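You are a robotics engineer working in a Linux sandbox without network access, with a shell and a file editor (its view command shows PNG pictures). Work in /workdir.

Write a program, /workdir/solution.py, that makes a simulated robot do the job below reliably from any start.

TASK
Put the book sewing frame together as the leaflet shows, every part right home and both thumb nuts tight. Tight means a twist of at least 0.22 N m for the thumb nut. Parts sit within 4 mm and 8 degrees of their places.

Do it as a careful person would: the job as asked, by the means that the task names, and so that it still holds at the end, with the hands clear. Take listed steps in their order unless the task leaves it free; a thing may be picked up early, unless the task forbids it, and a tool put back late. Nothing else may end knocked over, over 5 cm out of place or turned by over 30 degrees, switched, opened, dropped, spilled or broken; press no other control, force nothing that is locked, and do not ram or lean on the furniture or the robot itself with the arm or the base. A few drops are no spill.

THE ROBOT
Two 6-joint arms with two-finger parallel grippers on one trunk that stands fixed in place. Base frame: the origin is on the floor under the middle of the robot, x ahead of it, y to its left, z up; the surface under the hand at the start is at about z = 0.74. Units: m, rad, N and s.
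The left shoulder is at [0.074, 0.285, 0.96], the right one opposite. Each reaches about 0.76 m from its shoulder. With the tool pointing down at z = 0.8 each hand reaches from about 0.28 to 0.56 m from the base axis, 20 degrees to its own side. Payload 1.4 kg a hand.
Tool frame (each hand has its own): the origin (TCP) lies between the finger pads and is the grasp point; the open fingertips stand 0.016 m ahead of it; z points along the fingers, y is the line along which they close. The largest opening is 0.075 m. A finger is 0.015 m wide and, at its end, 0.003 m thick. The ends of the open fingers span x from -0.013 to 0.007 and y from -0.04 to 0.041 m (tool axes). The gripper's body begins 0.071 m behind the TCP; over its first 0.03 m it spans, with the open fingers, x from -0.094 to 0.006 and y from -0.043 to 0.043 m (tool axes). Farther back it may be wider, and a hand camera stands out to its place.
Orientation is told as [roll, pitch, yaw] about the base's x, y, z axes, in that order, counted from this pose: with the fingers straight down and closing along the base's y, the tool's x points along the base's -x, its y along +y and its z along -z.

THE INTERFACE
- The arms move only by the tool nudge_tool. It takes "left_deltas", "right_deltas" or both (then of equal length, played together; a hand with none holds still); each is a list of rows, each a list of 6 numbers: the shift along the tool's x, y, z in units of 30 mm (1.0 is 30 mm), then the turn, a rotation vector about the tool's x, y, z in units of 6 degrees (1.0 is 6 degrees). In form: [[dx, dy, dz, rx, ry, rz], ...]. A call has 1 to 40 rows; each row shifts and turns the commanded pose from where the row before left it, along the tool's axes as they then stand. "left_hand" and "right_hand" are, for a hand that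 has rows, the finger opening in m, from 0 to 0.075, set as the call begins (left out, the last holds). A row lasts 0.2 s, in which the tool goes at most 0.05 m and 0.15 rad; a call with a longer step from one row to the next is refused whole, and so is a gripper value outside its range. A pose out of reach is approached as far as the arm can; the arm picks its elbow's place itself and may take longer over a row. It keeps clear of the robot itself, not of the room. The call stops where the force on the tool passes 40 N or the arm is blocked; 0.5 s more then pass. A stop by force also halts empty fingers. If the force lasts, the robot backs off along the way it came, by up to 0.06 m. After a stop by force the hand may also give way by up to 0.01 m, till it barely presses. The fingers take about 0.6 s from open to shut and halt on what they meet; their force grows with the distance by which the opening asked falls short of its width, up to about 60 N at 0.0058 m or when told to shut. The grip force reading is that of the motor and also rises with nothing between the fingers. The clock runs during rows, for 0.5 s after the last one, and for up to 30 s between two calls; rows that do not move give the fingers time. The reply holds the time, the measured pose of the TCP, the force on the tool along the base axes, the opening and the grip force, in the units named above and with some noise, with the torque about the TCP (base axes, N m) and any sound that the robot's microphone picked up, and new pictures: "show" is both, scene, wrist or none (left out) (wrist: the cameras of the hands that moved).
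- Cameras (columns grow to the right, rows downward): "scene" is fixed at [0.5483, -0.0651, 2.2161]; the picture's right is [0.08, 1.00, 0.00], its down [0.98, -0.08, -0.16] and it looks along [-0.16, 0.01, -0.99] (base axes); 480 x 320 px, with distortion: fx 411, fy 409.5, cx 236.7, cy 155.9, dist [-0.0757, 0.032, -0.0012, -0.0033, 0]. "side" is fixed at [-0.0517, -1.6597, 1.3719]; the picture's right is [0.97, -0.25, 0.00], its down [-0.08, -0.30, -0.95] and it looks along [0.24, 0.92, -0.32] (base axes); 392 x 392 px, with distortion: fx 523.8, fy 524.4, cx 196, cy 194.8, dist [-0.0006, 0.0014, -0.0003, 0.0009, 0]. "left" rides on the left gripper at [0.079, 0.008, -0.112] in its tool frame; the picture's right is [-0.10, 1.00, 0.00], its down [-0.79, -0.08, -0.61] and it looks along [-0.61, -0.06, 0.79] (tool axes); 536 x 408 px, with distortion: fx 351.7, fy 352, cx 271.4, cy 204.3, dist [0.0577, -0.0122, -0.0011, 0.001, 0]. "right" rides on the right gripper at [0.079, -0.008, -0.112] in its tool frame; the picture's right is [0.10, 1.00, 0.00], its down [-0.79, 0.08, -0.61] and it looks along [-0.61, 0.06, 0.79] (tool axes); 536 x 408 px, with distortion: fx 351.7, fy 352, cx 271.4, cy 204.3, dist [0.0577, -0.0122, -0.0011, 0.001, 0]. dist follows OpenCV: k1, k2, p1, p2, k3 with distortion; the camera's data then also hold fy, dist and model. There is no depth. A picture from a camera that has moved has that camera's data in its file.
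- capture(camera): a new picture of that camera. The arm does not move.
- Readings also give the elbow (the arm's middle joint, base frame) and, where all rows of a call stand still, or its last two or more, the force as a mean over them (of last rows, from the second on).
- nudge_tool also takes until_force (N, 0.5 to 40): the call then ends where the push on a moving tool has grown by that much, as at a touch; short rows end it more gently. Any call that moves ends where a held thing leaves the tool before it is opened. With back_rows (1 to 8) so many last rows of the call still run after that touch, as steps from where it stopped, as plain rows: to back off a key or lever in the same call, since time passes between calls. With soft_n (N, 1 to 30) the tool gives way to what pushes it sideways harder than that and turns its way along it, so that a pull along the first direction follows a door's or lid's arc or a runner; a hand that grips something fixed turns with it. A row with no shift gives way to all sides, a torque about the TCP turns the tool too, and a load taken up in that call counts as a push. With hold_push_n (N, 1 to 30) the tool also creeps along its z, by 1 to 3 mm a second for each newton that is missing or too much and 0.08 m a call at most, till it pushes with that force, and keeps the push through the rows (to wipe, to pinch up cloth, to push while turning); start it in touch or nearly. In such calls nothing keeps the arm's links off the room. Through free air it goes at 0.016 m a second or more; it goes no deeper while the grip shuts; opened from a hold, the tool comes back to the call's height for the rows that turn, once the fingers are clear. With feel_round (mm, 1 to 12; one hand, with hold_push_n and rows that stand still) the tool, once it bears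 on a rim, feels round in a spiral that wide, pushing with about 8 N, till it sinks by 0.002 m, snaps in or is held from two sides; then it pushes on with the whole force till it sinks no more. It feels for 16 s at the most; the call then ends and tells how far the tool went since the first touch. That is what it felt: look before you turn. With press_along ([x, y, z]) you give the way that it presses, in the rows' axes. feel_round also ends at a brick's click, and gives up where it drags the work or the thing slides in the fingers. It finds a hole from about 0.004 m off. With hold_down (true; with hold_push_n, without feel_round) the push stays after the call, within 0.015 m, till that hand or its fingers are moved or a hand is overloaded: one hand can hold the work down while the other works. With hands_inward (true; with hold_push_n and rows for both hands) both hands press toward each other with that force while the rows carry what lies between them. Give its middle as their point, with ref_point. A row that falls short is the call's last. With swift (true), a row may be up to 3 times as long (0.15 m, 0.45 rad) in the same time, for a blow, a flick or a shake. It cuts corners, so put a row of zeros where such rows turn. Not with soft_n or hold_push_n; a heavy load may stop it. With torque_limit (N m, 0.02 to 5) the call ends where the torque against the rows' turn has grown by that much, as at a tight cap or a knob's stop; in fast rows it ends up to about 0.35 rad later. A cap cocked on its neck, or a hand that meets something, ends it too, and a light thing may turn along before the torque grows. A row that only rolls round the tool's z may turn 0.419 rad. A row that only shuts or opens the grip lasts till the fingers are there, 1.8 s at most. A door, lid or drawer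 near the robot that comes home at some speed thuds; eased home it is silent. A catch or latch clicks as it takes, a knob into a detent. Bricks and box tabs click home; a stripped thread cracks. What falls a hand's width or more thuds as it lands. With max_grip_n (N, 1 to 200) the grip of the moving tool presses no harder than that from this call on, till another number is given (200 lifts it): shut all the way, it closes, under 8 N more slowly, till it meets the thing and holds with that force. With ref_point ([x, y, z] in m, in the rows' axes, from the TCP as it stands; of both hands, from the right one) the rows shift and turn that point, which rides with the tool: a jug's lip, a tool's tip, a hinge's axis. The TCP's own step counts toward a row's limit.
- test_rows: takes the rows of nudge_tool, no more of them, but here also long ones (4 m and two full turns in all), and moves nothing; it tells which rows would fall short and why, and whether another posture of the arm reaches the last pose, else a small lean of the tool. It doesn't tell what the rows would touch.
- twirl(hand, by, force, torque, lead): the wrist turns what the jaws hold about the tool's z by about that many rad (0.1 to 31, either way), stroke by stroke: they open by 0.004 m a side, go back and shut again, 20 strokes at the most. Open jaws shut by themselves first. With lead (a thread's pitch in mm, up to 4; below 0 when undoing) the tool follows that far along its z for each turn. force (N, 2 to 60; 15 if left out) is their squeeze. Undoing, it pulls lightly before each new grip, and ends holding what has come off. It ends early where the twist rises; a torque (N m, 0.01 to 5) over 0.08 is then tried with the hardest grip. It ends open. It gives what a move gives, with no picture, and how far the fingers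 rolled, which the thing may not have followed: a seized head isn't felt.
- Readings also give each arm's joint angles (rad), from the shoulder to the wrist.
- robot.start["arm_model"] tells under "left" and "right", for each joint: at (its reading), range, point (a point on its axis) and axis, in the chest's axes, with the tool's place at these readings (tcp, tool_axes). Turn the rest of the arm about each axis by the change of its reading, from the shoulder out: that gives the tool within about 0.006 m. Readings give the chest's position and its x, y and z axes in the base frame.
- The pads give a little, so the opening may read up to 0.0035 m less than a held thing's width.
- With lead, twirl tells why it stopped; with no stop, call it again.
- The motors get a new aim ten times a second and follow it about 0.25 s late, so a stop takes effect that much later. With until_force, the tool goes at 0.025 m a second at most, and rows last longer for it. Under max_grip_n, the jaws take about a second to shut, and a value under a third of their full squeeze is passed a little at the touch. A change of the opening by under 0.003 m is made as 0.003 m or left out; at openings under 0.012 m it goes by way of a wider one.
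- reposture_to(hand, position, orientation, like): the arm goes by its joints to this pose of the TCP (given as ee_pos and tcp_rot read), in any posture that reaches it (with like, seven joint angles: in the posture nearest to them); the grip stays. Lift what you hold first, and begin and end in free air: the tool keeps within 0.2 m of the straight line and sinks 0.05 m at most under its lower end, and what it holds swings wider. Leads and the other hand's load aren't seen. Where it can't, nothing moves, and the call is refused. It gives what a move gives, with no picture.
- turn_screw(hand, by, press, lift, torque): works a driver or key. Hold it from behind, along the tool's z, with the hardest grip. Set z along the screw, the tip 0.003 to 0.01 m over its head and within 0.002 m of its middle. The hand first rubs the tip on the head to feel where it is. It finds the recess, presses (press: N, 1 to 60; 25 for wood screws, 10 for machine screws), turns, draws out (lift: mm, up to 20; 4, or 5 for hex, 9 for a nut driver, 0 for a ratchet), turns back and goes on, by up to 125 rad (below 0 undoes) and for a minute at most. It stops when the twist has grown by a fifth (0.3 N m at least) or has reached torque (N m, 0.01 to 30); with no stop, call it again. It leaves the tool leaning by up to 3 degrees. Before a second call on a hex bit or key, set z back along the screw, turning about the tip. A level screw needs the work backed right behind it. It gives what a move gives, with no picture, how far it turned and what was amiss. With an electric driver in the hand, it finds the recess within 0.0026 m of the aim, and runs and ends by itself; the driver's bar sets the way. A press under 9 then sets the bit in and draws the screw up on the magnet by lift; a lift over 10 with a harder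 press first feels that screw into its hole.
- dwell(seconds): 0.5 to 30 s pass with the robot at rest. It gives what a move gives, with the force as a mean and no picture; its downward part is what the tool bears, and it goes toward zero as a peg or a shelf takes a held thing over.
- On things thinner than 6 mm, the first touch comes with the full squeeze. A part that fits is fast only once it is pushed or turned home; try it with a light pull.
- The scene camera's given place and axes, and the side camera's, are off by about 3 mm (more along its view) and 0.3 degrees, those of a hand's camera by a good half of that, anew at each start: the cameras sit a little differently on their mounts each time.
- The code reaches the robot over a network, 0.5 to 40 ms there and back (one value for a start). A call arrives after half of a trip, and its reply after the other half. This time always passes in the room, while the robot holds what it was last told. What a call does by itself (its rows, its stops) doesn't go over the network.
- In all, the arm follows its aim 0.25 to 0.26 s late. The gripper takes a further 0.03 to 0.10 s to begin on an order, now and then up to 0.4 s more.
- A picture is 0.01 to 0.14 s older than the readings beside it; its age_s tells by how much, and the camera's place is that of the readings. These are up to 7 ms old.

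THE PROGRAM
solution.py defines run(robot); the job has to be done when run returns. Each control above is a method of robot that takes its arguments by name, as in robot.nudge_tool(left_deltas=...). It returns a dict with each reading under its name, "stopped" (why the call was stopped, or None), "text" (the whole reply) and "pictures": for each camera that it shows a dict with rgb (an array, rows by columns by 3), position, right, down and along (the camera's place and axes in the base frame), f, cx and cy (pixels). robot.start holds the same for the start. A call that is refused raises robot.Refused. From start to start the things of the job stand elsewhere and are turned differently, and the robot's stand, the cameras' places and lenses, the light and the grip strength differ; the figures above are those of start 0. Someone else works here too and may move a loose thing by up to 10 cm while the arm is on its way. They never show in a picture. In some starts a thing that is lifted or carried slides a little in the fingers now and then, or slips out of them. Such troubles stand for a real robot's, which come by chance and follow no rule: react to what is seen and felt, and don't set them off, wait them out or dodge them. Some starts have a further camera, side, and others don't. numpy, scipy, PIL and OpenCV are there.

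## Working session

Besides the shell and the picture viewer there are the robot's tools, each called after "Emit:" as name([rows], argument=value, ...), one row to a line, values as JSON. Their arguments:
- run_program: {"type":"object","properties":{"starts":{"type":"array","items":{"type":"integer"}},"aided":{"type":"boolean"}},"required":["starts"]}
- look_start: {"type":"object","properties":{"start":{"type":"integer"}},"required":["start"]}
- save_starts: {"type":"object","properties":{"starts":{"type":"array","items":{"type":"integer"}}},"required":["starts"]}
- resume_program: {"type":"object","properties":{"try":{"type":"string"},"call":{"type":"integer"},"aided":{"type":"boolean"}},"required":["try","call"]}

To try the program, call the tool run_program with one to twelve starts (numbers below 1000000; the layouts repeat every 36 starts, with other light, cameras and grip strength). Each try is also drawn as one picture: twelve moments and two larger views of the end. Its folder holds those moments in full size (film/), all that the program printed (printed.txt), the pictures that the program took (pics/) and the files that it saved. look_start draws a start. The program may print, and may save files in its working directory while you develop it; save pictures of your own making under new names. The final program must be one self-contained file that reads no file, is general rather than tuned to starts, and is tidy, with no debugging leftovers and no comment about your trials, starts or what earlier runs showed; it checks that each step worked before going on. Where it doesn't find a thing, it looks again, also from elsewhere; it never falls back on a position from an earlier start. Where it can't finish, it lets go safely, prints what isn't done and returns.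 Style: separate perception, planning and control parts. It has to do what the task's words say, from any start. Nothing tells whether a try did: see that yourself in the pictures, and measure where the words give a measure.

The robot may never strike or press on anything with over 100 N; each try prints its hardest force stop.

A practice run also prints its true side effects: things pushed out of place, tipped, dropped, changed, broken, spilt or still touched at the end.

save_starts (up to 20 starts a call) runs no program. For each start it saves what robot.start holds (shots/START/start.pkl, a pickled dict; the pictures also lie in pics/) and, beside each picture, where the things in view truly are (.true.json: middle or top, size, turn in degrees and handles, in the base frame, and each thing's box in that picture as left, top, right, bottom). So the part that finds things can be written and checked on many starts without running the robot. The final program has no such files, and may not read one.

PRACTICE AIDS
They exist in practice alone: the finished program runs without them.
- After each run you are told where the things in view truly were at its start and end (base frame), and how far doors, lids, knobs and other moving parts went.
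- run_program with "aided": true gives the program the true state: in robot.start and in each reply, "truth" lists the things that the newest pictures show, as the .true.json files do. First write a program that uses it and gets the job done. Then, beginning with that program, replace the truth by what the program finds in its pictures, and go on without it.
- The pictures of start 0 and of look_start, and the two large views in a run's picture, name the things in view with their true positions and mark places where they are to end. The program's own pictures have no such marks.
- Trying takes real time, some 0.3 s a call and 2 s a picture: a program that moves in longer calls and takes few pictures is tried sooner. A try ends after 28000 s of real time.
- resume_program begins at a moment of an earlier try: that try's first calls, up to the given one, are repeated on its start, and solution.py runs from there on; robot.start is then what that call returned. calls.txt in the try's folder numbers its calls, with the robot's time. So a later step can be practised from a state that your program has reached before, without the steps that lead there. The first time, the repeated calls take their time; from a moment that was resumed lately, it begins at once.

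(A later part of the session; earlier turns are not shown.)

```bash
cd /workdir && cat src/g_bench.py
```

```text
# ------------------------------------------------------------------------------------------------------
# Finding things on the table
# ------------------------------------------------------------------------------------------------------

TABLE_LEVEL = 0.74
FURNITURE = ("bed", "stand")
HALF_TURN = pose(axes=rot_z(math.pi))
LEAFLET, LEAFLET_LEAN = Shape(ANY, 1000).box((0, 0, 160), (4, 420, 330)), pose(axes=rot_y(35 * DEG))

# What makes wood and red things stand out from the table in log(red, green, blue), even in a coarse picture.
HUES = {WOOD: (2, -1, 0), WALNUT: (1, -1, 0), RED: (1.2, -1, 0)}

# Each material's log(red / green), log(blue / green) and log(green) against the table's, and how much they vary.
TINTS = {WOOD: ((0.5, -0.15, 0), (0.14, 0.2, 9)), WALNUT: ((0.54, 0, 0), (0.15, 0.16, 9)),
         BRASS: ((0.5, -0.77, 0), (0.25, 0.55, 9)), TEAL: ((-0.16, 0.28, 0), (0.2, 0.14, 9)),
         RED: ((1.06, 0.11, 0), (0.38, 0.2, 9)), BLACK: ((0.25, 0.23, -1.1), (0.16, 0.16, 0.85))}
GREEN = np.float32([-0.7, 1, -0.3])

# How far a part may be off in its seat, in its own axes, and may shift in the fingers at a touch, in the tool's.
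SEATED_PLAY = {"anchor": spread((0.5, 0.5, 0.1), (2, 0.3, 1.5)), "upright": spread((0.4, 0.4, 0.1), (0.2, 0.2, 1)),
               "collar": spread((0.3, 0.3, 0.1), 0), "crossbar": spread((0.5, 0.5, 0.1), (0.2, 0.1, 0.2)),
               "nut": spread((0.3, 0.3, 0.1), (1, 1, 15)), "hanger": spread((0.5, 0.5, 0.1), (0.5, 0.5, 2))}
SWAY = {"upright": spread(0, (1, 1, 0.5)), "crossbar": spread((1.5, 0, 0), (1, 0, 0.5))}
IN_HAND_PLAY = spread((0.3, 0.05, 0.3), (0.1, 1.5, 0.1))

Attempt = namedtuple("Attempt", "merit share guess lean match")


def resting(kind, tilt, spin=0):
    """A thing's pose as it lies on the plane z = 0."""
    axes = rot_x(tilt * DEG) @ rot_z(spin * DEG)
    return pose(-(KINDS[kind].shape.surface @ axes[2]).min() * Z, axes)


def rolled(placed, spins):
    """The poses of a hanger that lies at the same place with its blade rolled up by each of these angles in degrees."""
    floor = apply(placed, KINDS["hanger"].shape.surface)[:, 2].min()
    under = pose([*placed[:2, 3], floor], rot_z(math.atan2(placed[0, 2], -placed[1, 2])))
    return [under @ resting("hanger", 76.8 + abs(rot_z(spin * DEG)[0]) @ [2.3, 9.3, 0], spin) for spin in spins]


def level_frame(thing):
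    """The base's axes at a thing's middle, in the thing's own frame."""
    return pose(thing.shape.middle, thing.pose()[:3, :3].T)


def middle_of(thing):
    return apply(thing.pose(), thing.shape.middle)


def sight_range(shape):
    return 0.38 + 2 * shape.radius


def hull(pixels):
    return cv2.convexHull(np.asarray(pixels, np.float32).reshape(-1, 2))[:, 0]


def centroid(polygon):
    moments = cv2.moments(polygon)
    return np.array([moments["m10"], moments["m01"]]) / moments["m00"] if moments["m00"] > 1 else polygon.mean(0)


def overlap(a, b):
    shared = cv2.intersectConvexConvex(a, b)[0]
    return shared / max(cv2.contourArea(a) + cv2.contourArea(b) - shared, 1e-6)


def on_level(picture, pixels, level):
    lens = picture.camera.pose()
    rays = picture.rays(pixels) @ lens[:3, :3].T
    return lens[:3, 3] + rays * ((level - lens[2, 3]) / np.minimum(rays[:, 2:], -0.05))


def silhouette(picture, seen):
    """The outline of points in the camera's axes, cut off at the picture's border."""
    return hull(np.clip(picture.project(seen), 0, picture.size - 1))


class Bench:
    """The things on the table, as far as the pictures have shown them."""

    # The share of a thing's edges that has to be found in a picture: at first, and at the least.
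    CLEAR_MATCH, FAIR_MATCH = 0.67, 0.55

    def __init__(self, world, arms, eyes):
        self.world, self.arms, self.eyes = world, arms, eyes
        self.things = {kind: [Node(world, kind, spec.shape) for _ in range(spec.count)] for kind, spec in KINDS.items()}
        self.bed = self.things["bed"][0]
        self.level, self.outline, self.leaflet = TABLE_LEVEL, None, None
        self.unread = self.things["bed"] + self.things["stand"]
        self.demand = self.CLEAR_MATCH

    def knows(self, thing):
        return thing in self.world.things

    def lose(self, thing):
        if self.knows(thing):
            self.world.hand_over(thing, None)
            self.world.things.remove(thing)

    def take_up(self, part, arm, grip):
        """Notes that a part is in a hand, whose fingers have centred it between them."""
        self.world.hand_over(part, arm.hand)
        arm.held, arm.hold, tool = part, grip, inverse(part.local)
        self.world.loosen(part, spread((0.6, 3, 0.6), 0 if grip.stretch else 8), tool)
        self.world.loosen(part, spread(0, (2.5, 2.5, 2.5 if part.pose()[2, 2] > 0.9 else 7)), pose(tool[:3, 3]))
        points = (np.outer(grip.stretch, Z) if grip.stretch else np.array(grip.holds)) * MM
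        if len(grip.lines) == 1:
            points = np.vstack([points, points[0] + 0.02 * np.cross(Z, grip.lines[0])])
        rows = np.hstack([np.tile(tool[:3, 1], (len(points), 1)), np.cross(points, tool[:3, 1])])
        self.world.constrain(part, arm.hand, rows, -apply(part.local, points)[:, 1], 0.25 * MM)

    def missing(self):
        """The kinds of which something has yet to be found."""
        waiting = [kind for kind, _ in stand_load(1)] if self.unread else []
        return [kind for kind, things in self.things.items() if kind not in waiting and not all(map(self.knows, things))]

    def inset(self, points):
        """How far points lie inside the table's outline."""
        inward = unit(np.roll(self.outline, -1, 0) - self.outline) @ [[0, 1], [-1, 0]]
        return (points[..., :2] @ inward.T - (self.outline * inward).sum(1)).min(-1)

    def floor(self, point):
        """The level of what lies under a point."""
        for thing in filter(self.knows, self.things["bed"] + self.things["stand"]):
            top = thing.shape.solids[0].half
            if (abs(apply(inverse(thing.pose()), point)) < top)[:2].all():
                return self.level + 2 * top[2]
        return self.level

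    def overlook(self):
        """Finds the table and the large things with the scene camera. Returns places where something else lies."""
        picture = self.eyes.take("scene")
        if self.outline is None:
            self._find_table(picture)
        for kind in ("bed", "stand", "crossbar"):
            for thing in self._discover(picture, kind, np.inf):
                self.world.loosen(thing, spread((3, 3, 0), (0, 0, 1.2)))
        return [place for _, place in self._blobs(picture, "nut")]

    def look(self, arm):
        """Takes a picture with a hand camera. Tells for each thing whether it was found; None if out of view."""
        picture = self.eyes.take(arm.side)
        eye = picture.camera.pose()[:3, 3]
        near = [thing for thing in self.world.things if norm(middle_of(thing) - eye) < sight_range(thing.shape)]
        seen = {thing: self._follow(picture, thing) for thing in sorted(near, key=lambda thing: -thing.shape.radius)}
        for thing in filter(seen.get, self.unread[:]):
            (self._read_bed if thing is self.bed else self._read_stand)(picture, thing)
        for kind in self.missing():
            seen.update((thing, True) for thing in self._discover(picture, kind, sight_range(KINDS[kind].shape)))
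        return seen

    def _follow(self, picture, thing):
        """Corrects the world by a thing's edges, with a wider search where they do not fit. Tells whether it was found."""
        match = self.eyes.fit(picture, thing).best()
        if match is None:
            return None
        if match.share < 0.75:
            kept = self.world.covariance.copy()
            self._unsettle(thing)
            self.world.loosen(picture.camera.parent, spread(1.5, 0.4) * (not picture.placed))
            wider = self.eyes.fit(picture, thing).best(least=25)
            demand = self.CLEAR_MATCH if thing.parent is None and thing.name not in FURNITURE else self.FAIR_MATCH
            if wider and wider.share > max(demand, match.share + 0.1) and wider.score > match.score + 8:
                match = wider
            else:
                self.world.covariance = kept
        if match.share > 0.5:
            self.world.absorb(thing, picture.camera, match)
            picture.placed |= match.count > 60 and thing.parent is not picture.camera.parent
        return bool(match.share > 0.5)

    def _unsettle(self, thing):
        """Allows that a thing has slid on the table or in the fingers, or that it has swayed in its seat."""
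        if thing.parent is None:
            self.world.loosen(thing, spread((6, 6, 0), (0, 0, min(10, 0.4 / thing.shape.radius))), level_frame(thing))
        elif thing.parent.shape is None:
            self.world.loosen(thing, spread((5, 0.3, 8), (0.5, 10, 0.5)), inverse(thing.local))
        else:
            self.world.loosen(thing, SEATED_PLAY[thing.name])
            self.sway((thing, thing.parent), 1.2)

    def sway(self, things, degrees):
        """Allows that the uprights or the crossbar among these things have tipped about the tenons."""
        for thing in things:
            if thing.name in SWAY and thing.parent and thing.parent.shape:
                up, level = thing.pose()[2, :3], thing.pose()[2, 3]
                self.world.loosen(thing, SWAY[thing.name] * degrees ** 2, pose((self.level + 0.02 - level) * up))

    def _find_table(self, picture):
        """Finds the outline of the green table top and the leaflet that stands on it."""
        green = picture.logs(1) @ GREEN
        green = cv2.morphologyEx((green > 0.5 * np.percentile(green, 88)).astype(np.uint8), cv2.MORPH_OPEN, np.ones((3, 3)))
        contours = cv2.findContours(green, cv2.RETR_EXTERNAL, cv2.CHAIN_APPROX_SIMPLE)[0]
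        self.outline = hull(on_level(picture, max(contours, key=cv2.contourArea), self.level)[:, :2]).astype(float)
        blue = cv2.dilate(picture.logs(1)[..., 2], np.ones((3, 3)))
        paper = (1 - green) * np.clip((blue - np.median(blue[green > 0])) / 0.4, 0, 1)
        looks = cv2.GaussianBlur(np.dstack([paper, green]).astype(np.float32), (0, 0), 1.5)
        face = [(0.7 * z, y, z) for y in np.linspace(-0.195, 0.195, 7) for z in (0.012, 0.07, 0.14, 0.22)]
        around = [(-0.012, y, 0) for y in np.linspace(-0.2, 0.2, 7)] + [(0.004, y, 0) for y in (-0.24, -0.225, 0.225, 0.24)]
        chance, back = np.random.default_rng(0), inverse(picture.camera.pose())
        best, scope = np.array([[0.7, 0, 0]]), np.array([0.3, 0.5, 0.9])
        for count in (20000, 200, 100, 50):
            tries = (best + scope * chance.uniform(-1, 1, (count, len(best), 3))).reshape(-1, 3)
            poses = pose(tries * [1, 1, 0] + self.level * Z, rot_z(tries[:, 2]))
            values = sample(looks, picture.project(apply(back @ poses, np.array(face + around))))
            scores = values[:, :len(face), 0].mean(1) + values[:, len(face):, 1].mean(1)
            order = np.argsort(-scores * (self.inset(apply(poses, 0.1 * X)) > 0))
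            best, scope, self.leaflet = tries[order[:30]], scope / 6, poses[order[0]]

    def _read_bed(self, picture, bed):
        """Finds out along which side of the bed its slots are."""
        plain, bed.shape, scores = bed.shape, bed_shape(), []
        for _ in range(2):
            match = self.eyes.fit(picture, bed).best()
            scores.append(match.score if match else 0)
            self.world.relabel(bed, HALF_TURN)
        if scores[1] > scores[0]:
            self.world.relabel(bed, HALF_TURN)
        if abs(scores[0] - scores[1]) > 20:
            self.unread.remove(bed)
        else:
            bed.shape = plain

    def _read_stand(self, picture, stand):
        """Finds out which way round a stand is, and so where its parts are."""
        def load(turn, outer):
            parts = []
            for kind, local in stand_load(outer):
                parts.append(next(part for part in self.things[kind] if not self.knows(part)))
                self.world.put(parts[-1], stand, turn @ local, SEATED_PLAY[kind] + spread((0.5, 0.5, 0), 0))
            return parts

        options = []
        for form in itertools.product(KINDS["stand"].symmetries, (1, -1)):
            parts = load(*form)
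            matches = [self.eyes.fit(picture, part).best() for part in parts]
            options.append((sum(match.share for match in matches if match), form))
            for part in parts:
                self.lose(part)
                part.local = np.eye(4)
        (second, _), (best, form) = sorted(options, key=lambda option: option[0])[-2:]
        if best > max(1.5, second + 0.7):
            self.unread.remove(stand)
            self.world.relabel(stand, form[0])
            stand.shape = stand_shape(form[1])
            for part in load(np.eye(4), form[1]):
                self._follow(picture, part)

    def _unexplained(self, picture, known):
        """A mask of where a picture shows the table, or things on it that are not among the known ones."""
        back = inverse(picture.camera.pose())
        grid = np.stack(np.meshgrid(*(np.arange(2, size, 4) for size in picture.size)), -1)
        places = on_level(picture, grid, self.level + 0.01)
        free = self.inset(places) > -0.025
        if picture.camera.name in self.arms:
            free &= ~LEAFLET.hides(*(apply(inverse(self.leaflet @ LEAFLET_LEAN), p) for p in (inverse(back)[:3, 3], places)), 0.008)
        mask = cv2.resize(free.reshape(grid.shape[:2]).astype(np.uint8), picture.size.tolist()) * (1 - picture.covered)
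        for seen in (apply(back @ thing.pose(), thing.shape.surface) for thing in known):
            if (seen[:, 2] > 0.02).any():
                outline = np.round(hull(picture.project(seen[seen[:, 2] > 0.02]))).astype(np.int32)
                cv2.polylines(cv2.fillConvexPoly(mask, outline, 0), [outline], True, 0, 3)
        return mask

    def _regions(self, picture, material):
        """Masks of where a material shows, from generous ones to strict ones."""
        if picture.camera.name not in self.arms:
            mask, hue = self._unexplained(picture, self.world.things), picture.logs(1) @ np.float32(HUES[material])
            return [mask * (hue > level) for level in np.linspace(*np.percentile(hue[mask > 0], [40, 100]), 14)[2:-1]]
        alike = [thing for thing in self.world.things if material in (WOOD, WALNUT) or thing.name not in FURNITURE]
        mask, logs, (tint, scope) = self._unexplained(picture, alike), picture.logs(1.5), TINTS[material]
        tints, green = logs @ np.float32([[1, 0, 0], [-1, -1, 1], [0, 1, 0]]), logs @ GREEN
        table = np.median(tints[green >= min(0.12, green.max())], 0)
        strangeness = norm((tints - table - tint) / scope)
        return [mask * (strangeness < level) for level in np.linspace(1.1, 0.6, 6)]

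    def _blobs(self, picture, kind):
        """Outlines and places of the patches that have a kind's colour and about its size, the boldest first."""
        spec, back, blobs = KINDS[kind], inverse(picture.camera.pose()), []
        sides = np.sort(np.ptp(spec.shape.surface, axis=0))
        least = np.min([np.sort(np.ptp(apply(resting(kind, *rest), spec.shape.patch)[:, :2], axis=0)) for rest in spec.rests], 0)
        for region in self._regions(picture, spec.shape.kind):
            for contour in cv2.findContours(region, cv2.RETR_LIST, cv2.CHAIN_APPROX_SIMPLE)[0]:
                area, outline = -cv2.contourArea(contour, True), hull(contour)
                if area < max(3, 0.6 * cv2.contourArea(outline)):
                    continue
                place = on_level(picture, centroid(outline), self.level + 0.027 + sides[0] / 2)[0]
                place = on_level(picture, centroid(outline), self.floor(place) + sides[0] / 2)[0]
                scale = picture.focal[0] / apply(back, place)[2]
                length = max(cv2.minAreaRect(outline)[1]) / scale
                if 0.4 * least.prod() < area / scale ** 2 < 2 * sides[1:].prod() and 0.65 * least[1] < length < 1.6 * sides[2]:
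                    same = next((b for b in blobs if norm(b[0][1] - place) < 0.4 * sides[1:].mean()), None)
                    if same is None:
                        blobs.append(same := [])
                    same.append((outline, place))
        return [same[len(same) // 2] for same in sorted(blobs, key=len, reverse=True)[:8]]

    def _guesses(self, picture, kind, outline, place, former):
        """The resting poses in which a thing would fill a patch's outline, turned as little as may be from the former."""
        spec, back, guesses = KINDS[kind], inverse(picture.camera.pose()), [(0, None)]
        above, patch = on_level(picture, centroid(outline), self.level + 0.035)[0], spec.shape.patch
        for rest, floor in itertools.product(spec.rests, {self.level, self.floor(above)}):
            span = math.pi / (spec.turns if rest[0] % 180 == 0 else 1)
            for yaw in heading(former) + np.arange(-span, span, min(0.26, 0.016 / spec.shape.radius)):
                placed = pose(axes=rot_z(yaw)) @ resting(kind, *rest)
                middle = apply(placed, patch).mean(0)
                placed[:3, 3] += [*(place - middle)[:2], floor]
                for _ in range(3):
                    drawn = silhouette(picture, apply(back @ placed, patch))
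                    wanted, got = on_level(picture, [centroid(outline), centroid(drawn)], floor + middle[2])
                    placed[:3, 3] += wanted - got
                if floor in (self.level, self.floor(apply(placed, spec.shape.middle))):
                    guesses.append((overlap(drawn, outline), placed))
        enough = max(0.4, max(share for share, _ in guesses) - 0.012 / spec.shape.radius - 0.02)
        return [placed for share, placed in guesses if share >= enough]

    def _discover(self, picture, kind, within):
        """Fits the missing things of a kind to the patches of a picture, and returns those that were found."""
        lost, found = [thing for thing in self.things[kind] if not self.knows(thing)], []
        for outline, place in self._blobs(picture, kind) if lost else ():
            thing = min(lost, key=lambda thing: norm(middle_of(thing) - place), default=None)
            fresh = all(norm(middle_of(other) - place) > 0.5 * other.shape.radius for other in found)
            whole = picture.shows(picture.rays(outline + 3 * unit(outline - centroid(outline))), 0).all()
            sight = picture.camera.pose()[:3, 3] - place
            near = norm(sight) < min(within, 2.5 * sight[2])
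            if thing and fresh and whole and near and self._identify(picture, thing, outline, place):
                lost.remove(thing)
                found.append(thing)
        return found

    def _identify(self, picture, thing, outline, place):
        """Tries to fit a thing to a patch: at rest, or leaning on something where that fits far better."""
        def suppose(placed, covariance):
            self.world.put(thing, None, placed, spread(0, (0, 0, hanger * (3 + 4 * on_edge(placed)))))
            self.world.loosen(thing, covariance, level_frame(thing))
            return self.eyes.fit(picture, thing)

        def on_edge(placed):
            return hanger and abs(placed[2, 0]) > 0.2

        def in_view(placed):
            return self.eyes.unhidden(picture, apply(placed, thing.shape.surface), (thing,)).mean() > 0.8

        def sunk(placed):
            points = apply(placed, thing.shape.surface)
            return ((points[:, 2] < self.level - 0.003) & (self.inset(points) > 0.01)).any()

        def attempt(guess, lean=spread(0, 0)):
            if tries and tries[0].share > 0.88 and not on_edge(tries[0].guess):
                return
            match = suppose(guess, seed + lean).best(least=55 if hanger else 25)
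            if match and not (lean.any() and sunk(guess @ from_twist(match.twist))):
                share = match.share - 0.1 * lean.any()
                tries.append(Attempt((share - 0.2 - 0.06 * on_edge(guess)) * match.count ** 0.3, share, guess, lean, match))
                tries.sort(key=lambda entry: -entry.merit)

        former, size, close, tries = thing.local, thing.shape.radius, picture.camera.name in self.arms, []
        seed, hanger = spread((2 + 15 * size, 2 + 15 * size, 0), (0, 0, min(8, 0.4 / size))), thing.name == "hanger"
        guesses = [guess for guess in self._guesses(picture, thing.name, outline, place, former) if not close or in_view(guess)]
        for guess in sorted(guesses, key=lambda guess: -suppose(guess, seed).promise()):
            if len(tries) < 3 or all(abs(guess[2, 2] - entry.guess[2, 2]) > 0.05 for entry in tries):
                attempt(guess)
        lying = [entry.guess @ from_twist(entry.match.twist) for entry in tries if hanger and abs(entry.guess[2, 2]) < 0.5]
        for guess in rolled(lying[0], (0, 18, 42, 66, 90, 114, 138, 162)) if lying else ():
            attempt(guess)
        for entry in tries[:3] if close and thing.name not in FURNITURE else ():
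            attempt(entry.guess, spread((0, 0, 3), (10, 10, 0)))
        if not tries or tries[0].share < (self.demand if close else self.FAIR_MATCH):
            self.lose(thing)
            thing.local = former
            return False
        suppose(tries[0].guess, spread((20, 20, 0), (0, 0, 10)) + tries[0].lean)
        self.world.absorb(thing, picture.camera, tries[0].match)
        return True
```

```bash
cd /workdir && cat src/m_hands.py
```

```text
class Hunt:
    """Where a hole may truly be, as a shift along x and y and a turn against where it is believed to be."""

    CATCH = 0.8 * MM

    def __init__(self, span, sight):
        draws = np.random.default_rng(0).standard_t(4, (500, 4)).clip(-5, 5)
        shifts, turns = draws[:, :2] * 0.55 * MM + draws[:, 2:3] * sight[:2], draws[:, 3] * (0.004 + 0.25 * MM / max(span, 0.007))
        self.marks, self.odds = np.column_stack([shifts, turns]), np.ones(len(draws))
        self.scale = np.array([1, 1, span + min(span, 0.008)])

    def _catches(self, tried):
        return np.exp(-(norm((tried[..., None, :] - self.marks) * self.scale) / self.CATCH) ** 3)

    def best(self):
        chances = self._catches(self.marks) * self.odds
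        return np.average(self.marks, 0, chances[chances.sum(1).argmax()])

    def rule_out(self, tried):
        self.odds = self.odds ** 0.9 * (1 - 0.85 * self._catches(tried))


class Hands:
    """What the arms can do. One of them works while the other is parked or looks on."""

    HOVER = 0.004

    def __init__(self, bench):
        self.bench, self.world, self.arms = bench, bench.world, list(bench.arms.values())

    # --- Moving and looking ---

    def planner(self, arm, opening=None, alone=False):
        load = arm.held and (arm.held.shape, arm.held.local)
        bodies = bodies_of(self.bench, (arm.held,)) + ([] if alone else other_arm_bodies(self.bench, arm))
        return Planner(arm, self.bench.level, bodies, opening or arm.opening, None if opening else load, reserve=0.005)

    def travel(self, arm, q):
        path = self.planner(arm).route(q) if np.isfinite(q).all() else None
        if path is None:
            raise Setback(f"there is no free way for the {arm.side} arm")
        arm.follow(path, still=2)

    def park(self, arm):
        parked = PARKED * [SIDES[arm.side], 1, 1, 1, 1, 1]
        arm.bound_for = None
        if way_length(arm.q, parked) > 0.05:
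            self.travel(arm, parked)

    def go(self, arm, tool, opening=None):
        """Takes a hand to a pose; its fingers go to an opening at whichever end leaves them the narrower on the way."""
        for other in self.arms:
            if other is not arm:
                self.park(other)
        if opening and opening < arm.opening - 0.003 and self.planner(arm, opening).clearance(arm.q[None])[0] > 0.004:
            arm.grip(opening, still=1)
        arm.bound_for = self.planner(arm).joints(tool)
        self.travel(arm, arm.bound_for)
        if opening and abs(opening - arm.opening) > 0.003:
            arm.grip(opening, still=2)
        arm.synchronise()

    def view(self, point, distance, earlier, arms=None, slants=FROM_ABOVE):
        """Looks at a point from a place that is not among the earlier ones, and adds that place to them."""
        arm, tool = plan_view(self.bench, point, distance, arms or [arm for arm in self.arms if not arm.held], earlier, slants)
        if arm is None:
            return {}
        self.go(arm, tool, WIDEST)
        earlier.append(self.bench.eyes.cameras[arm.side].pose()[:3, 3])
        return self.bench.look(arm)

    # --- Taking and letting go ---

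    @staticmethod
    def centre(arm, tool, between=1.5 * MM):
        """Settles a hand at a pose, within a tolerance along the line between its fingers."""
        tolerance = np.array([1.5 * MM, between, 1.5 * MM] + [2.5 * DEG] * 3)
        arm.settle(tool, np.zeros(3), adjoint(pose(axes=tool[:3, :3].T)) / tolerance[:, None])

    def reach_for(self, part, transfer):
        """Brings the open fingers round a part."""
        def tool(back):
            return part.pose() @ transfer.grasp @ pose(-back * Z)

        arm, opening, planned = transfer.arm, transfer.grip.opening, tool(0)
        self.go(arm, tool(APPROACH), opening)
        if not self.bench.look(arm).get(part):
            raise Missing(part)
        if norm(twist_between(planned, tool(0)) * [1, 1, 1, 0.05, 0.05, 0.05]) > 0.012:
            raise Setback(f"the {part.name} lies otherwise than it seemed")
        arm.line(tool(0.02))
        if self.bench.look(arm).get(part) is False:
            raise Missing(part)
        arm.line(tool(0.002), 0.006)
        self.centre(arm, tool(0.0005), 0.7 * MM)
        shallow = apply(inverse(transfer.grasp), np.array(transfer.grip.holds) * MM)[:, 2].min() > 0.011
        if shallow and middle_of(part)[2] - self.bench.floor(middle_of(part)) < 0.0085:
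            arm.dip(arm.tool()[:3, 3], 0.004)

    def squeeze(self, arm, grip, force=200):
        arm.grip(0, max_grip_n=force)
        if not arm.spans(grip):
            arm.grip(0)
        if not arm.spans(grip):
            self.back_off(arm, grip)
            raise Setback("the fingers missed their part")

    def back_off(self, arm, grip):
        arm.held = None
        arm.grip(None, still=0)
        arm.grip(max(grip.opening, min(arm.opening + 0.008, WIDEST)))
        for shift in (-0.025 * arm.tool()[:3, 2], 0.02 * Z, -0.012 * arm.tool()[:3, 2]):
            if np.isfinite(self.planner(arm).joints(pose(shift) @ arm.tool())).all():
                return arm.line(pose(shift) @ arm.tool())

    def grasp(self, part, transfer):
        self.reach_for(part, transfer)
        self.squeeze(transfer.arm, transfer.grip)
        self.bench.take_up(part, transfer.arm, transfer.grip)

    def pick(self, part, transfer):
        self.grasp(part, transfer)
        transfer.arm.line(pose(LIFT * Z) @ transfer.arm.tool(), 0.006, still=2, learn=False)
        self.check_hold(transfer.arm)

    def check_hold(self, arm):
        if not arm.spans(arm.hold):
            raise Setback(f"the {arm.held.name} slipped")
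        return self.bench.look(arm)

    def put_down(self, arm, goal):
        part = arm.held
        self.go(arm, pose(0.02 * Z) @ goal @ inverse(part.local))
        self.check_hold(arm)
        arm.line(pose(0.003 * Z) @ goal @ inverse(part.local), 0.006)
        arm.line(pose(-0.002 * Z) @ goal @ inverse(part.local), 0.003, learn=False)
        self.world.put(part, None, pose((part.pose() - goal)[:3, 3] * [1, 1, 0]) @ goal, 0)
        self.world.loosen(part, spread((2, 2, 0), (0, 0, min(5, 0.2 / part.shape.radius))), level_frame(part))
        self.back_off(arm, arm.hold)
        may_have_turned = arm.hold.stretch is None or abs(goal[2, 0]) > 0.3
        if may_have_turned:
            self.bench.lose(part)
        if may_have_turned or not self.bench.look(arm).get(part):
            if not self.view(middle_of(part), 0.2 + 0.7 * part.shape.radius, [], [arm]).get(part):
                raise Missing(part)

    # --- Fitting ---

    def insert(self, arm, base, seat_pose, depth):
        """Slides the held part down into or onto its seat, given in the frame of the base, and leaves it there."""
        part, ways = arm.held, seat_pose @ KINDS[arm.held.name].symmetries
        fitting = Fitting(arm, base, nearest(ways, inverse(base.pose()) @ part.pose()), depth)
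        if not fitting.well_in():
            planner = self.planner(arm, arm.hold.opening, alone=True)
            cost, _, goal = plan_placing(planner, inverse(part.local)[None], np.zeros(1), base.pose() @ ways, depth)
            if np.isinf(cost):
                raise Awkward(f"the {part.name} cannot be fitted as it is held")
            fitting = Fitting(arm, base, inverse(base.pose()) @ goal, depth)
            self.go(arm, fitting.tool(depth + OVERHEAD))
            if self.check_hold(arm).get(self.bench.bed) is False:
                raise Missing(self.bench.bed)
            arm.line(fitting.tool(depth + self.HOVER + 0.003), 0.006, still=2)
            self.check_hold(arm)
            self.find_way_in(fitting)
        self.slide_home(fitting)
        left = max(fitting.height(), 0) / 2
        placed = inverse(base.pose()) @ pose(left * Z) @ fitting.seat()
        self.world.put(part, base, placed, SEATED_PLAY[part.name] + spread((0, 0, left / MM), 0))
        self.back_off(arm, arm.hold)
        self.check_seat(fitting)

    def call_onlooker(self, fitting):
        """Brings the other hand's camera to a new place from which it sees the held part and its way in."""
        part, others = fitting.part, [arm for arm in self.arms if arm is not fitting.arm]
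        slants = FROM_THE_SIDE if part.name in ("collar", "crossbar", "nut") else ASLANT
        arm, tool = plan_view(self.bench, fitting.foot() + 0.015 * Z, 0.19 + 0.45 * part.shape.radius, others,
                              fitting.viewpoints, slants, PAST_THE_FINGERS)
        if arm is not None:
            arm.grip(WIDEST, still=0)
            self.travel(arm, self.planner(arm).joints(tool))
            fitting.onlooker = arm
            fitting.viewpoints.append(self.bench.eyes.cameras[arm.side].pose()[:3, 3])
            self.world.loosen(part, spread((1, 0, 1), 0), inverse(part.local))
            self.world.loosen(part, spread(0, (0, 0, 4 * (len(fitting.arm.hold.lines) > 1))))
            self.inspect(fitting)

    def inspect(self, fitting):
        """Looks at a held part and its seat, either of which may have given way at a touch."""
        self.world.loosen(fitting.part, IN_HAND_PLAY, inverse(fitting.part.local))
        self.world.loosen(fitting.part, spread(0, (0, 0, 0.7 * (len(fitting.arm.hold.lines) > 1))))
        self.bench.sway((fitting.base, fitting.base.parent or fitting.base), 0.2)
        if fitting.onlooker:
            self.bench.look(fitting.onlooker)
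        self.check_hold(fitting.arm)

    def find_way_in(self, fitting):
        """Hunts for the way in: first alone, if the hand's own camera sees enough, and then with the other looking on."""
        for dips in (2, 7, 7)[fitting.part.name in ("upright", "hanger"):]:
            if dips > 2:
                self.call_onlooker(fitting)
            sight = unit(fitting.foot() - self.bench.eyes.cameras[fitting.arm.side].pose()[:3, 3])
            hunt = Hunt(fitting.span, sight * (0.3 if fitting.onlooker else 0.9) * MM)
            if any(self.try_way_in(fitting, hunt) for _ in range(dips)):
                return
        fitting.arm.line(fitting.tool(fitting.depth + OVERHEAD))
        raise Awkward(f"the {fitting.part.name} does not go in")

    def try_way_in(self, fitting, hunt):
        """Lines the part up just above its way in and dips it. Tells whether it went in rather than onto the rim."""
        arm, depth, mark = fitting.arm, fitting.depth, hunt.best()
        for _ in range(6):
            if arm.settle(*fitting.hover(self.HOVER, mark), tries=1):
                break
        tried = fitting.landing()
        arm.dip(fitting.foot(), fitting.height() - depth + 0.007)
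        if fitting.height() < depth - 0.003:
            self.inspect(fitting)
            if fitting.height() < depth - 0.0025:
                return True
        hunt.rule_out(tried)
        arm.dip(fitting.foot(), min(fitting.height() - depth, 0) - self.HOVER - 0.002)
        self.inspect(fitting)
        return False

    def slide_home(self, fitting):
        """Lowers a part that has entered as far as the fingers have room, and presses it there."""
        arm, part = fitting.arm, fitting.part
        planner, heights = self.planner(arm, arm.hold.opening), np.arange(13) * MM
        gaps_left = planner.clearance(np.nan_to_num(arm.linkage.joints(np.array([fitting.tool(h) for h in heights]))))
        end = heights[np.argmax(gaps_left >= min(0.001, gaps_left.max()))]
        self.world.loosen(part, spread((0.5, 0.5, 0), 0))
        self.world.constrain(part, fitting.base, np.eye(6)[:2], twist_between(part.pose(), fitting.seat())[:2], 0.6 * MM)
        push = 0
        while push <= 12:
            before = fitting.height()
            step = max(end, before - 0.016)
            push = max(push, 2 * (step == 0))
            arm.line(fitting.tool(step), 0.005, learn=False, extra=arm.offset_for(fitting.foot(), -push * Z))
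            if fitting.height() < end + 0.002:
                self.inspect(fitting)
                if fitting.height() < end + 0.002:
                    return
            push += 3 if fitting.height() > before - 0.002 else 0.1
        if not fitting.well_in():
            arm.line(fitting.tool(fitting.depth + OVERHEAD), learn=False)
            raise Setback(f"the {part.name} sticks on its way in")

    def check_seat(self, fitting):
        """Makes sure that a part is right home: from where the hand has let it go or, if need be, from the side."""
        part, base, earlier, sightings = fitting.part, fitting.base, [], []
        for doubt in (2, 4, 6):
            self.world.loosen(part, spread((0, 0, doubt), 0))
            distance = 0.2 + 0.5 * part.shape.radius
            seen = self.view(middle_of(part), distance, earlier, slants=ASLANT) if sightings else self.bench.look(fitting.arm)
            sightings.append(seen.get(part))
            if seen.get(part) and fitting.height() + self.world.doubt(part, base)[2, 2] ** 0.5 < 0.0032:
                break
        else:
            if False in sightings[1:] and True not in sightings:
                raise Missing(part)
            if True in sightings and fitting.height() > 0.003:
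                raise Setback(f"the {part.name} is not right home")
        self.world.constrain(part, base, np.eye(6)[2], twist_between(part.local, fitting.local)[2], 0.1 * MM)

    def drag(self, anchor, transfer, target):
        """Slides the bed to a pose by an anchor that sits in it."""
        arm, grip, bed, step = transfer.arm, transfer.grip, self.bench.bed, 0.012
        self.reach_for(anchor, transfer)
        self.squeeze(arm, grip)
        start, placed = arm.tool(), bed.pose()
        way = (target @ inverse(placed) @ start - start)[:3, 3]
        turn = heading(target @ inverse(placed))

        def along(distance):
            return pose(unit(way) * distance) @ turned_about(start[:3, 3], rot_z(turn * distance / norm(way))) @ start

        def done():
            return (arm.tool() - start)[:3, 3] @ unit(way)

        pull, trim = 3.0, np.zeros(6)
        try:
            for _ in range(round(norm(way) / step) + 12):
                before = done()
                if before > norm(way) - 0.005 or not arm.spans(grip):
                    break
                trim = np.clip(trim + 0.4 * (arm.joints(along(before)) - arm.q), -0.06, 0.06)
                extra = trim + arm.offset_for(arm.tool()[:3, 3], pull * unit(way) - 2 * Z)
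                arm.follow([arm.joints(along(before + share * step)) for share in (0.5, 1)], 0, extra, learn=False)
                pull = np.clip(pull + 1.5 * (1 - (done() - before) / step), 0, 18)
        finally:
            moved = pose((arm.tool() - start)[:3, 3] * [1, 1, 0]) @ turned_about(start[:3, 3], rot_z(heading(arm.tool() @ inverse(start))))
            self.world.put(bed, None, moved @ placed, spread((5, 5, 0), (0, 0, 4)))
            self.back_off(arm, grip)
        if not self.bench.look(arm).get(bed):
            raise Missing(bed)

    # --- Screwing ---

    def screw(self, nut, upright, arm, grasp, headings):
        """Runs a nut down its stud, stroke by stroke with a grip so light that it slips at the end, and tightens it."""
        def tools(angles, rise=0.004):
            return pose(apply(upright.pose(), (NUT_TIGHT + rise) * Z), rot_z(angles)) @ grasp

        def height():
            self.bench.sway((upright.parent,), 0.15)
            self.world.loosen(nut, spread((0.1, 0.1, 1), (0, 0, 15)))
            self.bench.look(arm)
            return apply(nut.local, nut.shape.middle)[2] - nut.shape.middle[2] - NUT_TIGHT

        self.go(arm, tools(headings[0]) @ pose(-0.02 * Z), NUT_GRIP.opening)
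        height()
        arm.line(tools(headings[0]), 0.006)
        stroke, felt = headings[0] - headings[-1], []
        while len(felt) * stroke < 2 * NUT_TURNS:
            arm.synchronise()
            left = height()
            heavy = not felt or felt[-1] > min(0.16, np.median(felt) + 0.05) or len(felt) * stroke > NUT_TURNS
            if left < 0.0035 and heavy and self.nip_up(arm, nut, tools(headings[0], 0.001)):
                return self.back_off(arm, NUT_GRIP)
            rise = np.clip(left, 0.002, 0.006)
            self.centre(arm, tools(headings[0], rise))
            self.squeeze(arm, NUT_GRIP, 8)
            arm.follow([arm.joints(tool) for tool in tools(headings[1:], rise)], learn=False)
            felt.append(arm.twist())
            arm.grip(NUT_GRIP.opening)
            arm.follow([arm.joints(tool) for tool in tools(headings[-2::-1], rise + 0.002)], still=0)
        raise Setback("a thumb nut does not come down")

    def nip_up(self, arm, nut, tool):
        """Turns a nut by small steps in a hard grip, if it has come down. Tells whether it is tight."""
        def turn(start, steps):
            arm.follow([arm.joints(turned_about(middle_of(nut), rot_z(-0.02 * steps)) @ start)], still=2, learn=False)
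            return arm.twist()

        self.centre(arm, tool)
        idle = np.median([turn(tool, steps) for steps in range(2, 6)][1:])
        self.squeeze(arm, NUT_GRIP)
        start, twists = arm.tool(), [0]
        while len(twists) < 6 or max(twists) > 0.014 * len(twists):
            twists.append(turn(start, len(twists)) - max(idle, 0))
            if np.mean(twists[-2:]) > NUT_TORQUE or sum(twist > 0.8 * NUT_TORQUE for twist in twists) > 6:
                return True
        arm.grip(NUT_GRIP.opening)
        return False
```

```bash
cd /workdir && cat src/c_parts.py
```

```text
# ------------------------------------------------------------------------------------------------------
# The kit. Each part's frame lies at the middle of its lower end, z up as it sits in the finished frame.
# ------------------------------------------------------------------------------------------------------

POSTS = (-132, 132)
TAPES = (-81, -27, 27, 81)
SLOT_LINE = -40


def bed_shape(holes=True):
    shape = Shape(WOOD, 6).box((0, 0, 13), (320, 150, 26), sole=SHADED)
    for x in POSTS + TAPES if holes else ():
        shape.square_hole((x, SLOT_LINE, 26), *((17, 17) if x in POSTS else (29.4, 5.2)))
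    return shape


def stand_shape(outer=0):
    """A stand in one of its two mirrored forms, or without holes while that is not known."""
    shape = Shape(WALNUT, 5).box((0, 0, 14), (180, 125, 28))
    if outer:
        shape.square_hole((61.5 * outer, 37.5, 28), 17, 17)
        for x in (0, -60.5 * outer):
            shape.square_hole((x, 37.5, 28), 15.6, 5).square_hole((x, -37.5, 28), 29.4, 5.2)
    return shape


def anchor_shape():
    shape = Shape(BRASS, 2).box((0, 0, 17), (28, 4, 34), bevel=0.5, crease=0)
    return shape.window(20.9, 17.7, 9.6, 4, BRASS)


def upright_shape():
    shape = Shape(WOOD, 4).box((0, 0, 9), (16, 16, 18), bevel=0.3, crease=FAINT)
    shape.cylinder(27, 18, 30).ring(21, 36).cylinder(21, 32, 114, ends=()).ring(21, 110).cylinder(27, 116, 128)
    return shape.cylinder(7.4, 128, 180, kind=THREAD, bevel=0.7, ends=(1,))


def collar_shape():
    shape = Shape(TEAL, 2.5).cylinder(30, 0, 20, bevel=1.2)
    return shape.round_hole((0, 0, 20), 8.7).round_hole((0, 0, 0), 8.7, -Z)


def crossbar_shape():
    shape = Shape(WOOD, 5).box((0, 0, 8), (304, 28, 16))
    for z, face in ((16, Z), (0, -Z)):
        for x in POSTS:
            shape.round_hole((x, 0, z), 9.6, face)
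        for x in TAPES:
            shape.square_hole((x, 0, z), 15.2, 4.8, face)
    return shape


def nut_shape():
    return Shape(RED, 2.5).prism(37.4, 18, 8).round_hole((0, 0, 18), 8.7).round_hole((0, 0, 0), 8.7, -Z)


def hanger_shape():
    shape = Shape(BLACK, 2).box((0, 0, 21.25), (13.8, 3.4, 41.5), kind=STEEL, bevel=0.4)
    return shape.window(8.85, 9, 8.7, 3, STEEL).cylinder(19.5, 42, 55.9, bevel=2)


def symmetries(count, height=None):
    """Turns about z, and the same upside down for a part of the given height whose ends are alike."""
    turns = pose(axes=rot_z(2 * math.pi * np.arange(count) / count))
    return turns if height is None else np.concatenate([turns, turns @ pose(height * MM * Z, rot_x(math.pi))])


def askew(*slopes):
    """Lines across a part that lean toward its z axis by these slopes."""
    return unit([side + way * slope * Z for side in (X, Y) for way in (1, -1) for slope in slopes])


# A grip closes along one of its lines on one of its holds, where the pads can bear on a stretch of the part's z axis.
# turns: how often a thing looks the same in a full turn. rests: the tilts about x (and spins about z), in degrees, at
# which it lies still. A part is fitted with its first grip. The others, which have no stretch, only serve to get it
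# out of an awkward place, and it may turn in them.
Grip = namedtuple("Grip", "lines width opening holds stretch risk", defaults=(None, 0))
Kind = namedtuple("Kind", "count shape turns symmetries rests grips")
STANDING, LYING = (0, 0), (90, 0)
ALL_ROUND = rot_z(np.arange(12) * 15 * DEG) @ X
KINDS = {
    "bed": Kind(1, bed_shape(holes=False), 2, symmetries(2), [STANDING], []),
    "stand": Kind(2, stand_shape(), 2, symmetries(2), [STANDING], []),
    "crossbar": Kind(1, crossbar_shape(), 2, symmetries(2, 16), [STANDING],
                     [Grip([Y], 0.028, 0.042, [(x, 0, 8) for x in (0, -20, 20, -40, 40)], (0, 16))]),
    "upright": Kind(2, upright_shape(), 4, symmetries(4), [LYING, (90, 30), (90, 60), STANDING],
                    [Grip(ALL_ROUND, 0.027, 0.041, [(0, 0, 121)], (115, 128))]),
    "collar": Kind(2, collar_shape(), 16, symmetries(16, 20), [STANDING, LYING],
                   [Grip(ALL_ROUND, 0.03, 0.044, [(0, 0, 10)], (0, 20))]),
    "nut": Kind(2, nut_shape(), 8, symmetries(16, 18), [STANDING, LYING], [Grip(ALL_ROUND, 0.036, 0.05, [(0, 0, 9)], (0, 18))]),
    "anchor": Kind(4, anchor_shape(), 2, symmetries(2), [LYING, STANDING],
                   [Grip([X], 0.028, 0.037, [(0, 0, 28), (0, 0, 19)], (0, 34)), Grip([Z], 0.034, 0.046, [(0, 0, 17)])]),
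    "hanger": Kind(4, hanger_shape(), 2, symmetries(2), [(79, 0), (86, 90), STANDING, (180, 0)],
                   [Grip(ALL_ROUND, 0.02, 0.032, [(0, 0, 51)], (42, 56)),
                    Grip(askew(0.2, 0.55), 0.014, 0.044, [(0, 0, 27)], risk=2.7),
                    Grip(askew(0.85, 1.2, 1.6), 0.014, 0.066, [(0, 0, 28)], risk=3.0),
                    Grip(askew(0.5, 0.9), 0.022, 0.036, [(0, 0, 47)], risk=5.2),
                    Grip([Z], 0.056, 0.068, [(0, 0, 28)], risk=3.7)]),
}

# A seat's place along the slot line and above the bed's underside, how far the part slides to get there, and the
# kind of thing that takes it. The steps stand in the leaflet's order.
Seat = namedtuple("Seat", "kind x level depth base")
STEPS = [[Seat("anchor", x, 14, 12, "bed") for x in (27, 81, -27, -81)],
         [Seat("upright", x, 8, 18, "bed") for x in POSTS],
         [Seat("collar", x, 136, 52, "upright") for x in POSTS[::-1]],
         [Seat("crossbar", 0, 156, 32, "bed")],
         [Seat("nut", x, 179, 9, "upright") for x in POSTS],
         [Seat("hanger", x, 130, 42, "crossbar") for x in TAPES[::-1]]]
SEATS = [seat for step in STEPS for seat in step]

# A tight nut's height on its upright, the angle from the start of the thread to there, and the torque to tighten it
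# with: the 0.22 N m of the task and a margin for how roughly the arm feels it.
NUT_TIGHT, NUT_TURNS, NUT_TORQUE = 0.164, 6 * 2 * math.pi, 0.35
NUT_GRIP = KINDS["nut"].grips[0]


def seat_on_bed(seat):
    return pose(np.array([seat.x, SLOT_LINE, seat.level]) * MM)


def stand_load(outer):
    """What a stand carries at the start, and where. Its two forms mirror each other."""
    places = (("collar", 61.5, -35.6, 28), ("upright", 61.5, 37.5, 10), ("anchor", 0, -37.5, 16),
              ("anchor", -60.5, -37.5, 16))
    return [(kind, pose(np.array([outer * x, y, z]) * MM)) for kind, x, y, z in places]


# One finger in tool axes, y counted outward from its pad: two convex pieces and the outline that the camera sees.
FINGER_END = np.array([[6.5, 0, 16], [6.5, 2.8, 16], [-7.5, 0, 14], [-7.5, 2.8, 14]]) * MM
FINGER_KNEE = np.array([[6.5, 0, -12], [6.5, 7.5, -12], [-29, 0, -12], [-29, 7.5, -12]]) * MM
FINGER_ROOT = np.array([[6.7, 0, -56], [6.7, 25, -56], [-72, 0, -56], [-72, 25, -56]]) * MM
FINGER_OUTLINE = np.array([[[6.2, 2.65, 15.5], [6.3, 7.45, -11.9]], [[6.3, 7.45, -11.9], [6.6, 21.2, -45.8]],
                           [[5.0, 0.2, 16.05], [-7.5, -0.25, 13.85]], [[-7.5, -0.25, 13.85], [-45.2, 1.65, -30.7]],
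                           [[5.7, 1.55, 15.75], [5.5, 1.3, 15.85]]]) * MM
WIDEST = 0.075


def hand_balls(opening):
    """Balls (x, y, z, radius) in tool axes that stand for a hand with its camera, in groups of 14."""
    rings = [FINGER_END + t * (FINGER_KNEE - FINGER_END) for t in (0, 0.2, 0.45, 0.7)]
    rings += [FINGER_KNEE + t * (FINGER_ROOT - FINGER_KNEE) for t in (0, 0.25, 0.5, 0.75, 1)]
    rings[-1] = rings[-1] - np.outer([0, 0, 1, 1], 0.016 * X)
    finger = np.vstack([np.linspace(ring[k], ring[k + 2], 7) for ring in rings for k in (0, 1)])
    radii = 0.1 * np.maximum(-finger[:, 2] - 0.012, 0)
    finger = np.column_stack([finger + np.outer(opening / 2 - radii * (finger[:, 1] > 0), Y), radii])
    body = [[x, y, -0.08, 0.021] for x in np.linspace(-0.08, -0.008, 4) for y in np.linspace(-0.024, 0.024, 7)]
    camera = [[x, 0, -0.124, 0.016] for x in np.linspace(-0.01, 0.07, 9)] + [[0.086, y, -0.121, 0.022] for y in (-0.008, 0.008)]
    motors = [[-0.044, 0, z, 0.04] for z in (-0.115, -0.145, -0.175)]
    return np.vstack([finger, finger * [1, -1, 1, 1], body, camera, motors]).reshape(-1, 14, 4)


def arm_balls(kinematics, q):
    """14 balls in base axes that stand for an arm from its shoulder to its wrist."""
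    places, axes = kinematics.frames(q)
    knee = places[2] + axes[2] @ [-0.06, 0, 0.03]
    centres = [places[1] + t * (places[2] - places[1]) for t in np.linspace(0.2, 1, 5)]
    centres += [knee + t * (places[3] - knee) for t in np.linspace(0, 1, 8)]
    centres = np.stack(centres + [places[4] + axes[3] @ [-0.06, 0, 0]], -2)
    return np.concatenate([centres, np.full(centres.shape[:-1] + (1,), 0.048)], -1)


def placed_balls(tool, balls):
    centres = apply(tool, balls.reshape(-1, 4)[:, :3]).reshape(tool.shape[:-2] + balls.shape[:-1] + (3,))
    return np.concatenate([centres, np.broadcast_to(balls[..., 3:], centres.shape[:-1] + (1,))], -1)
```

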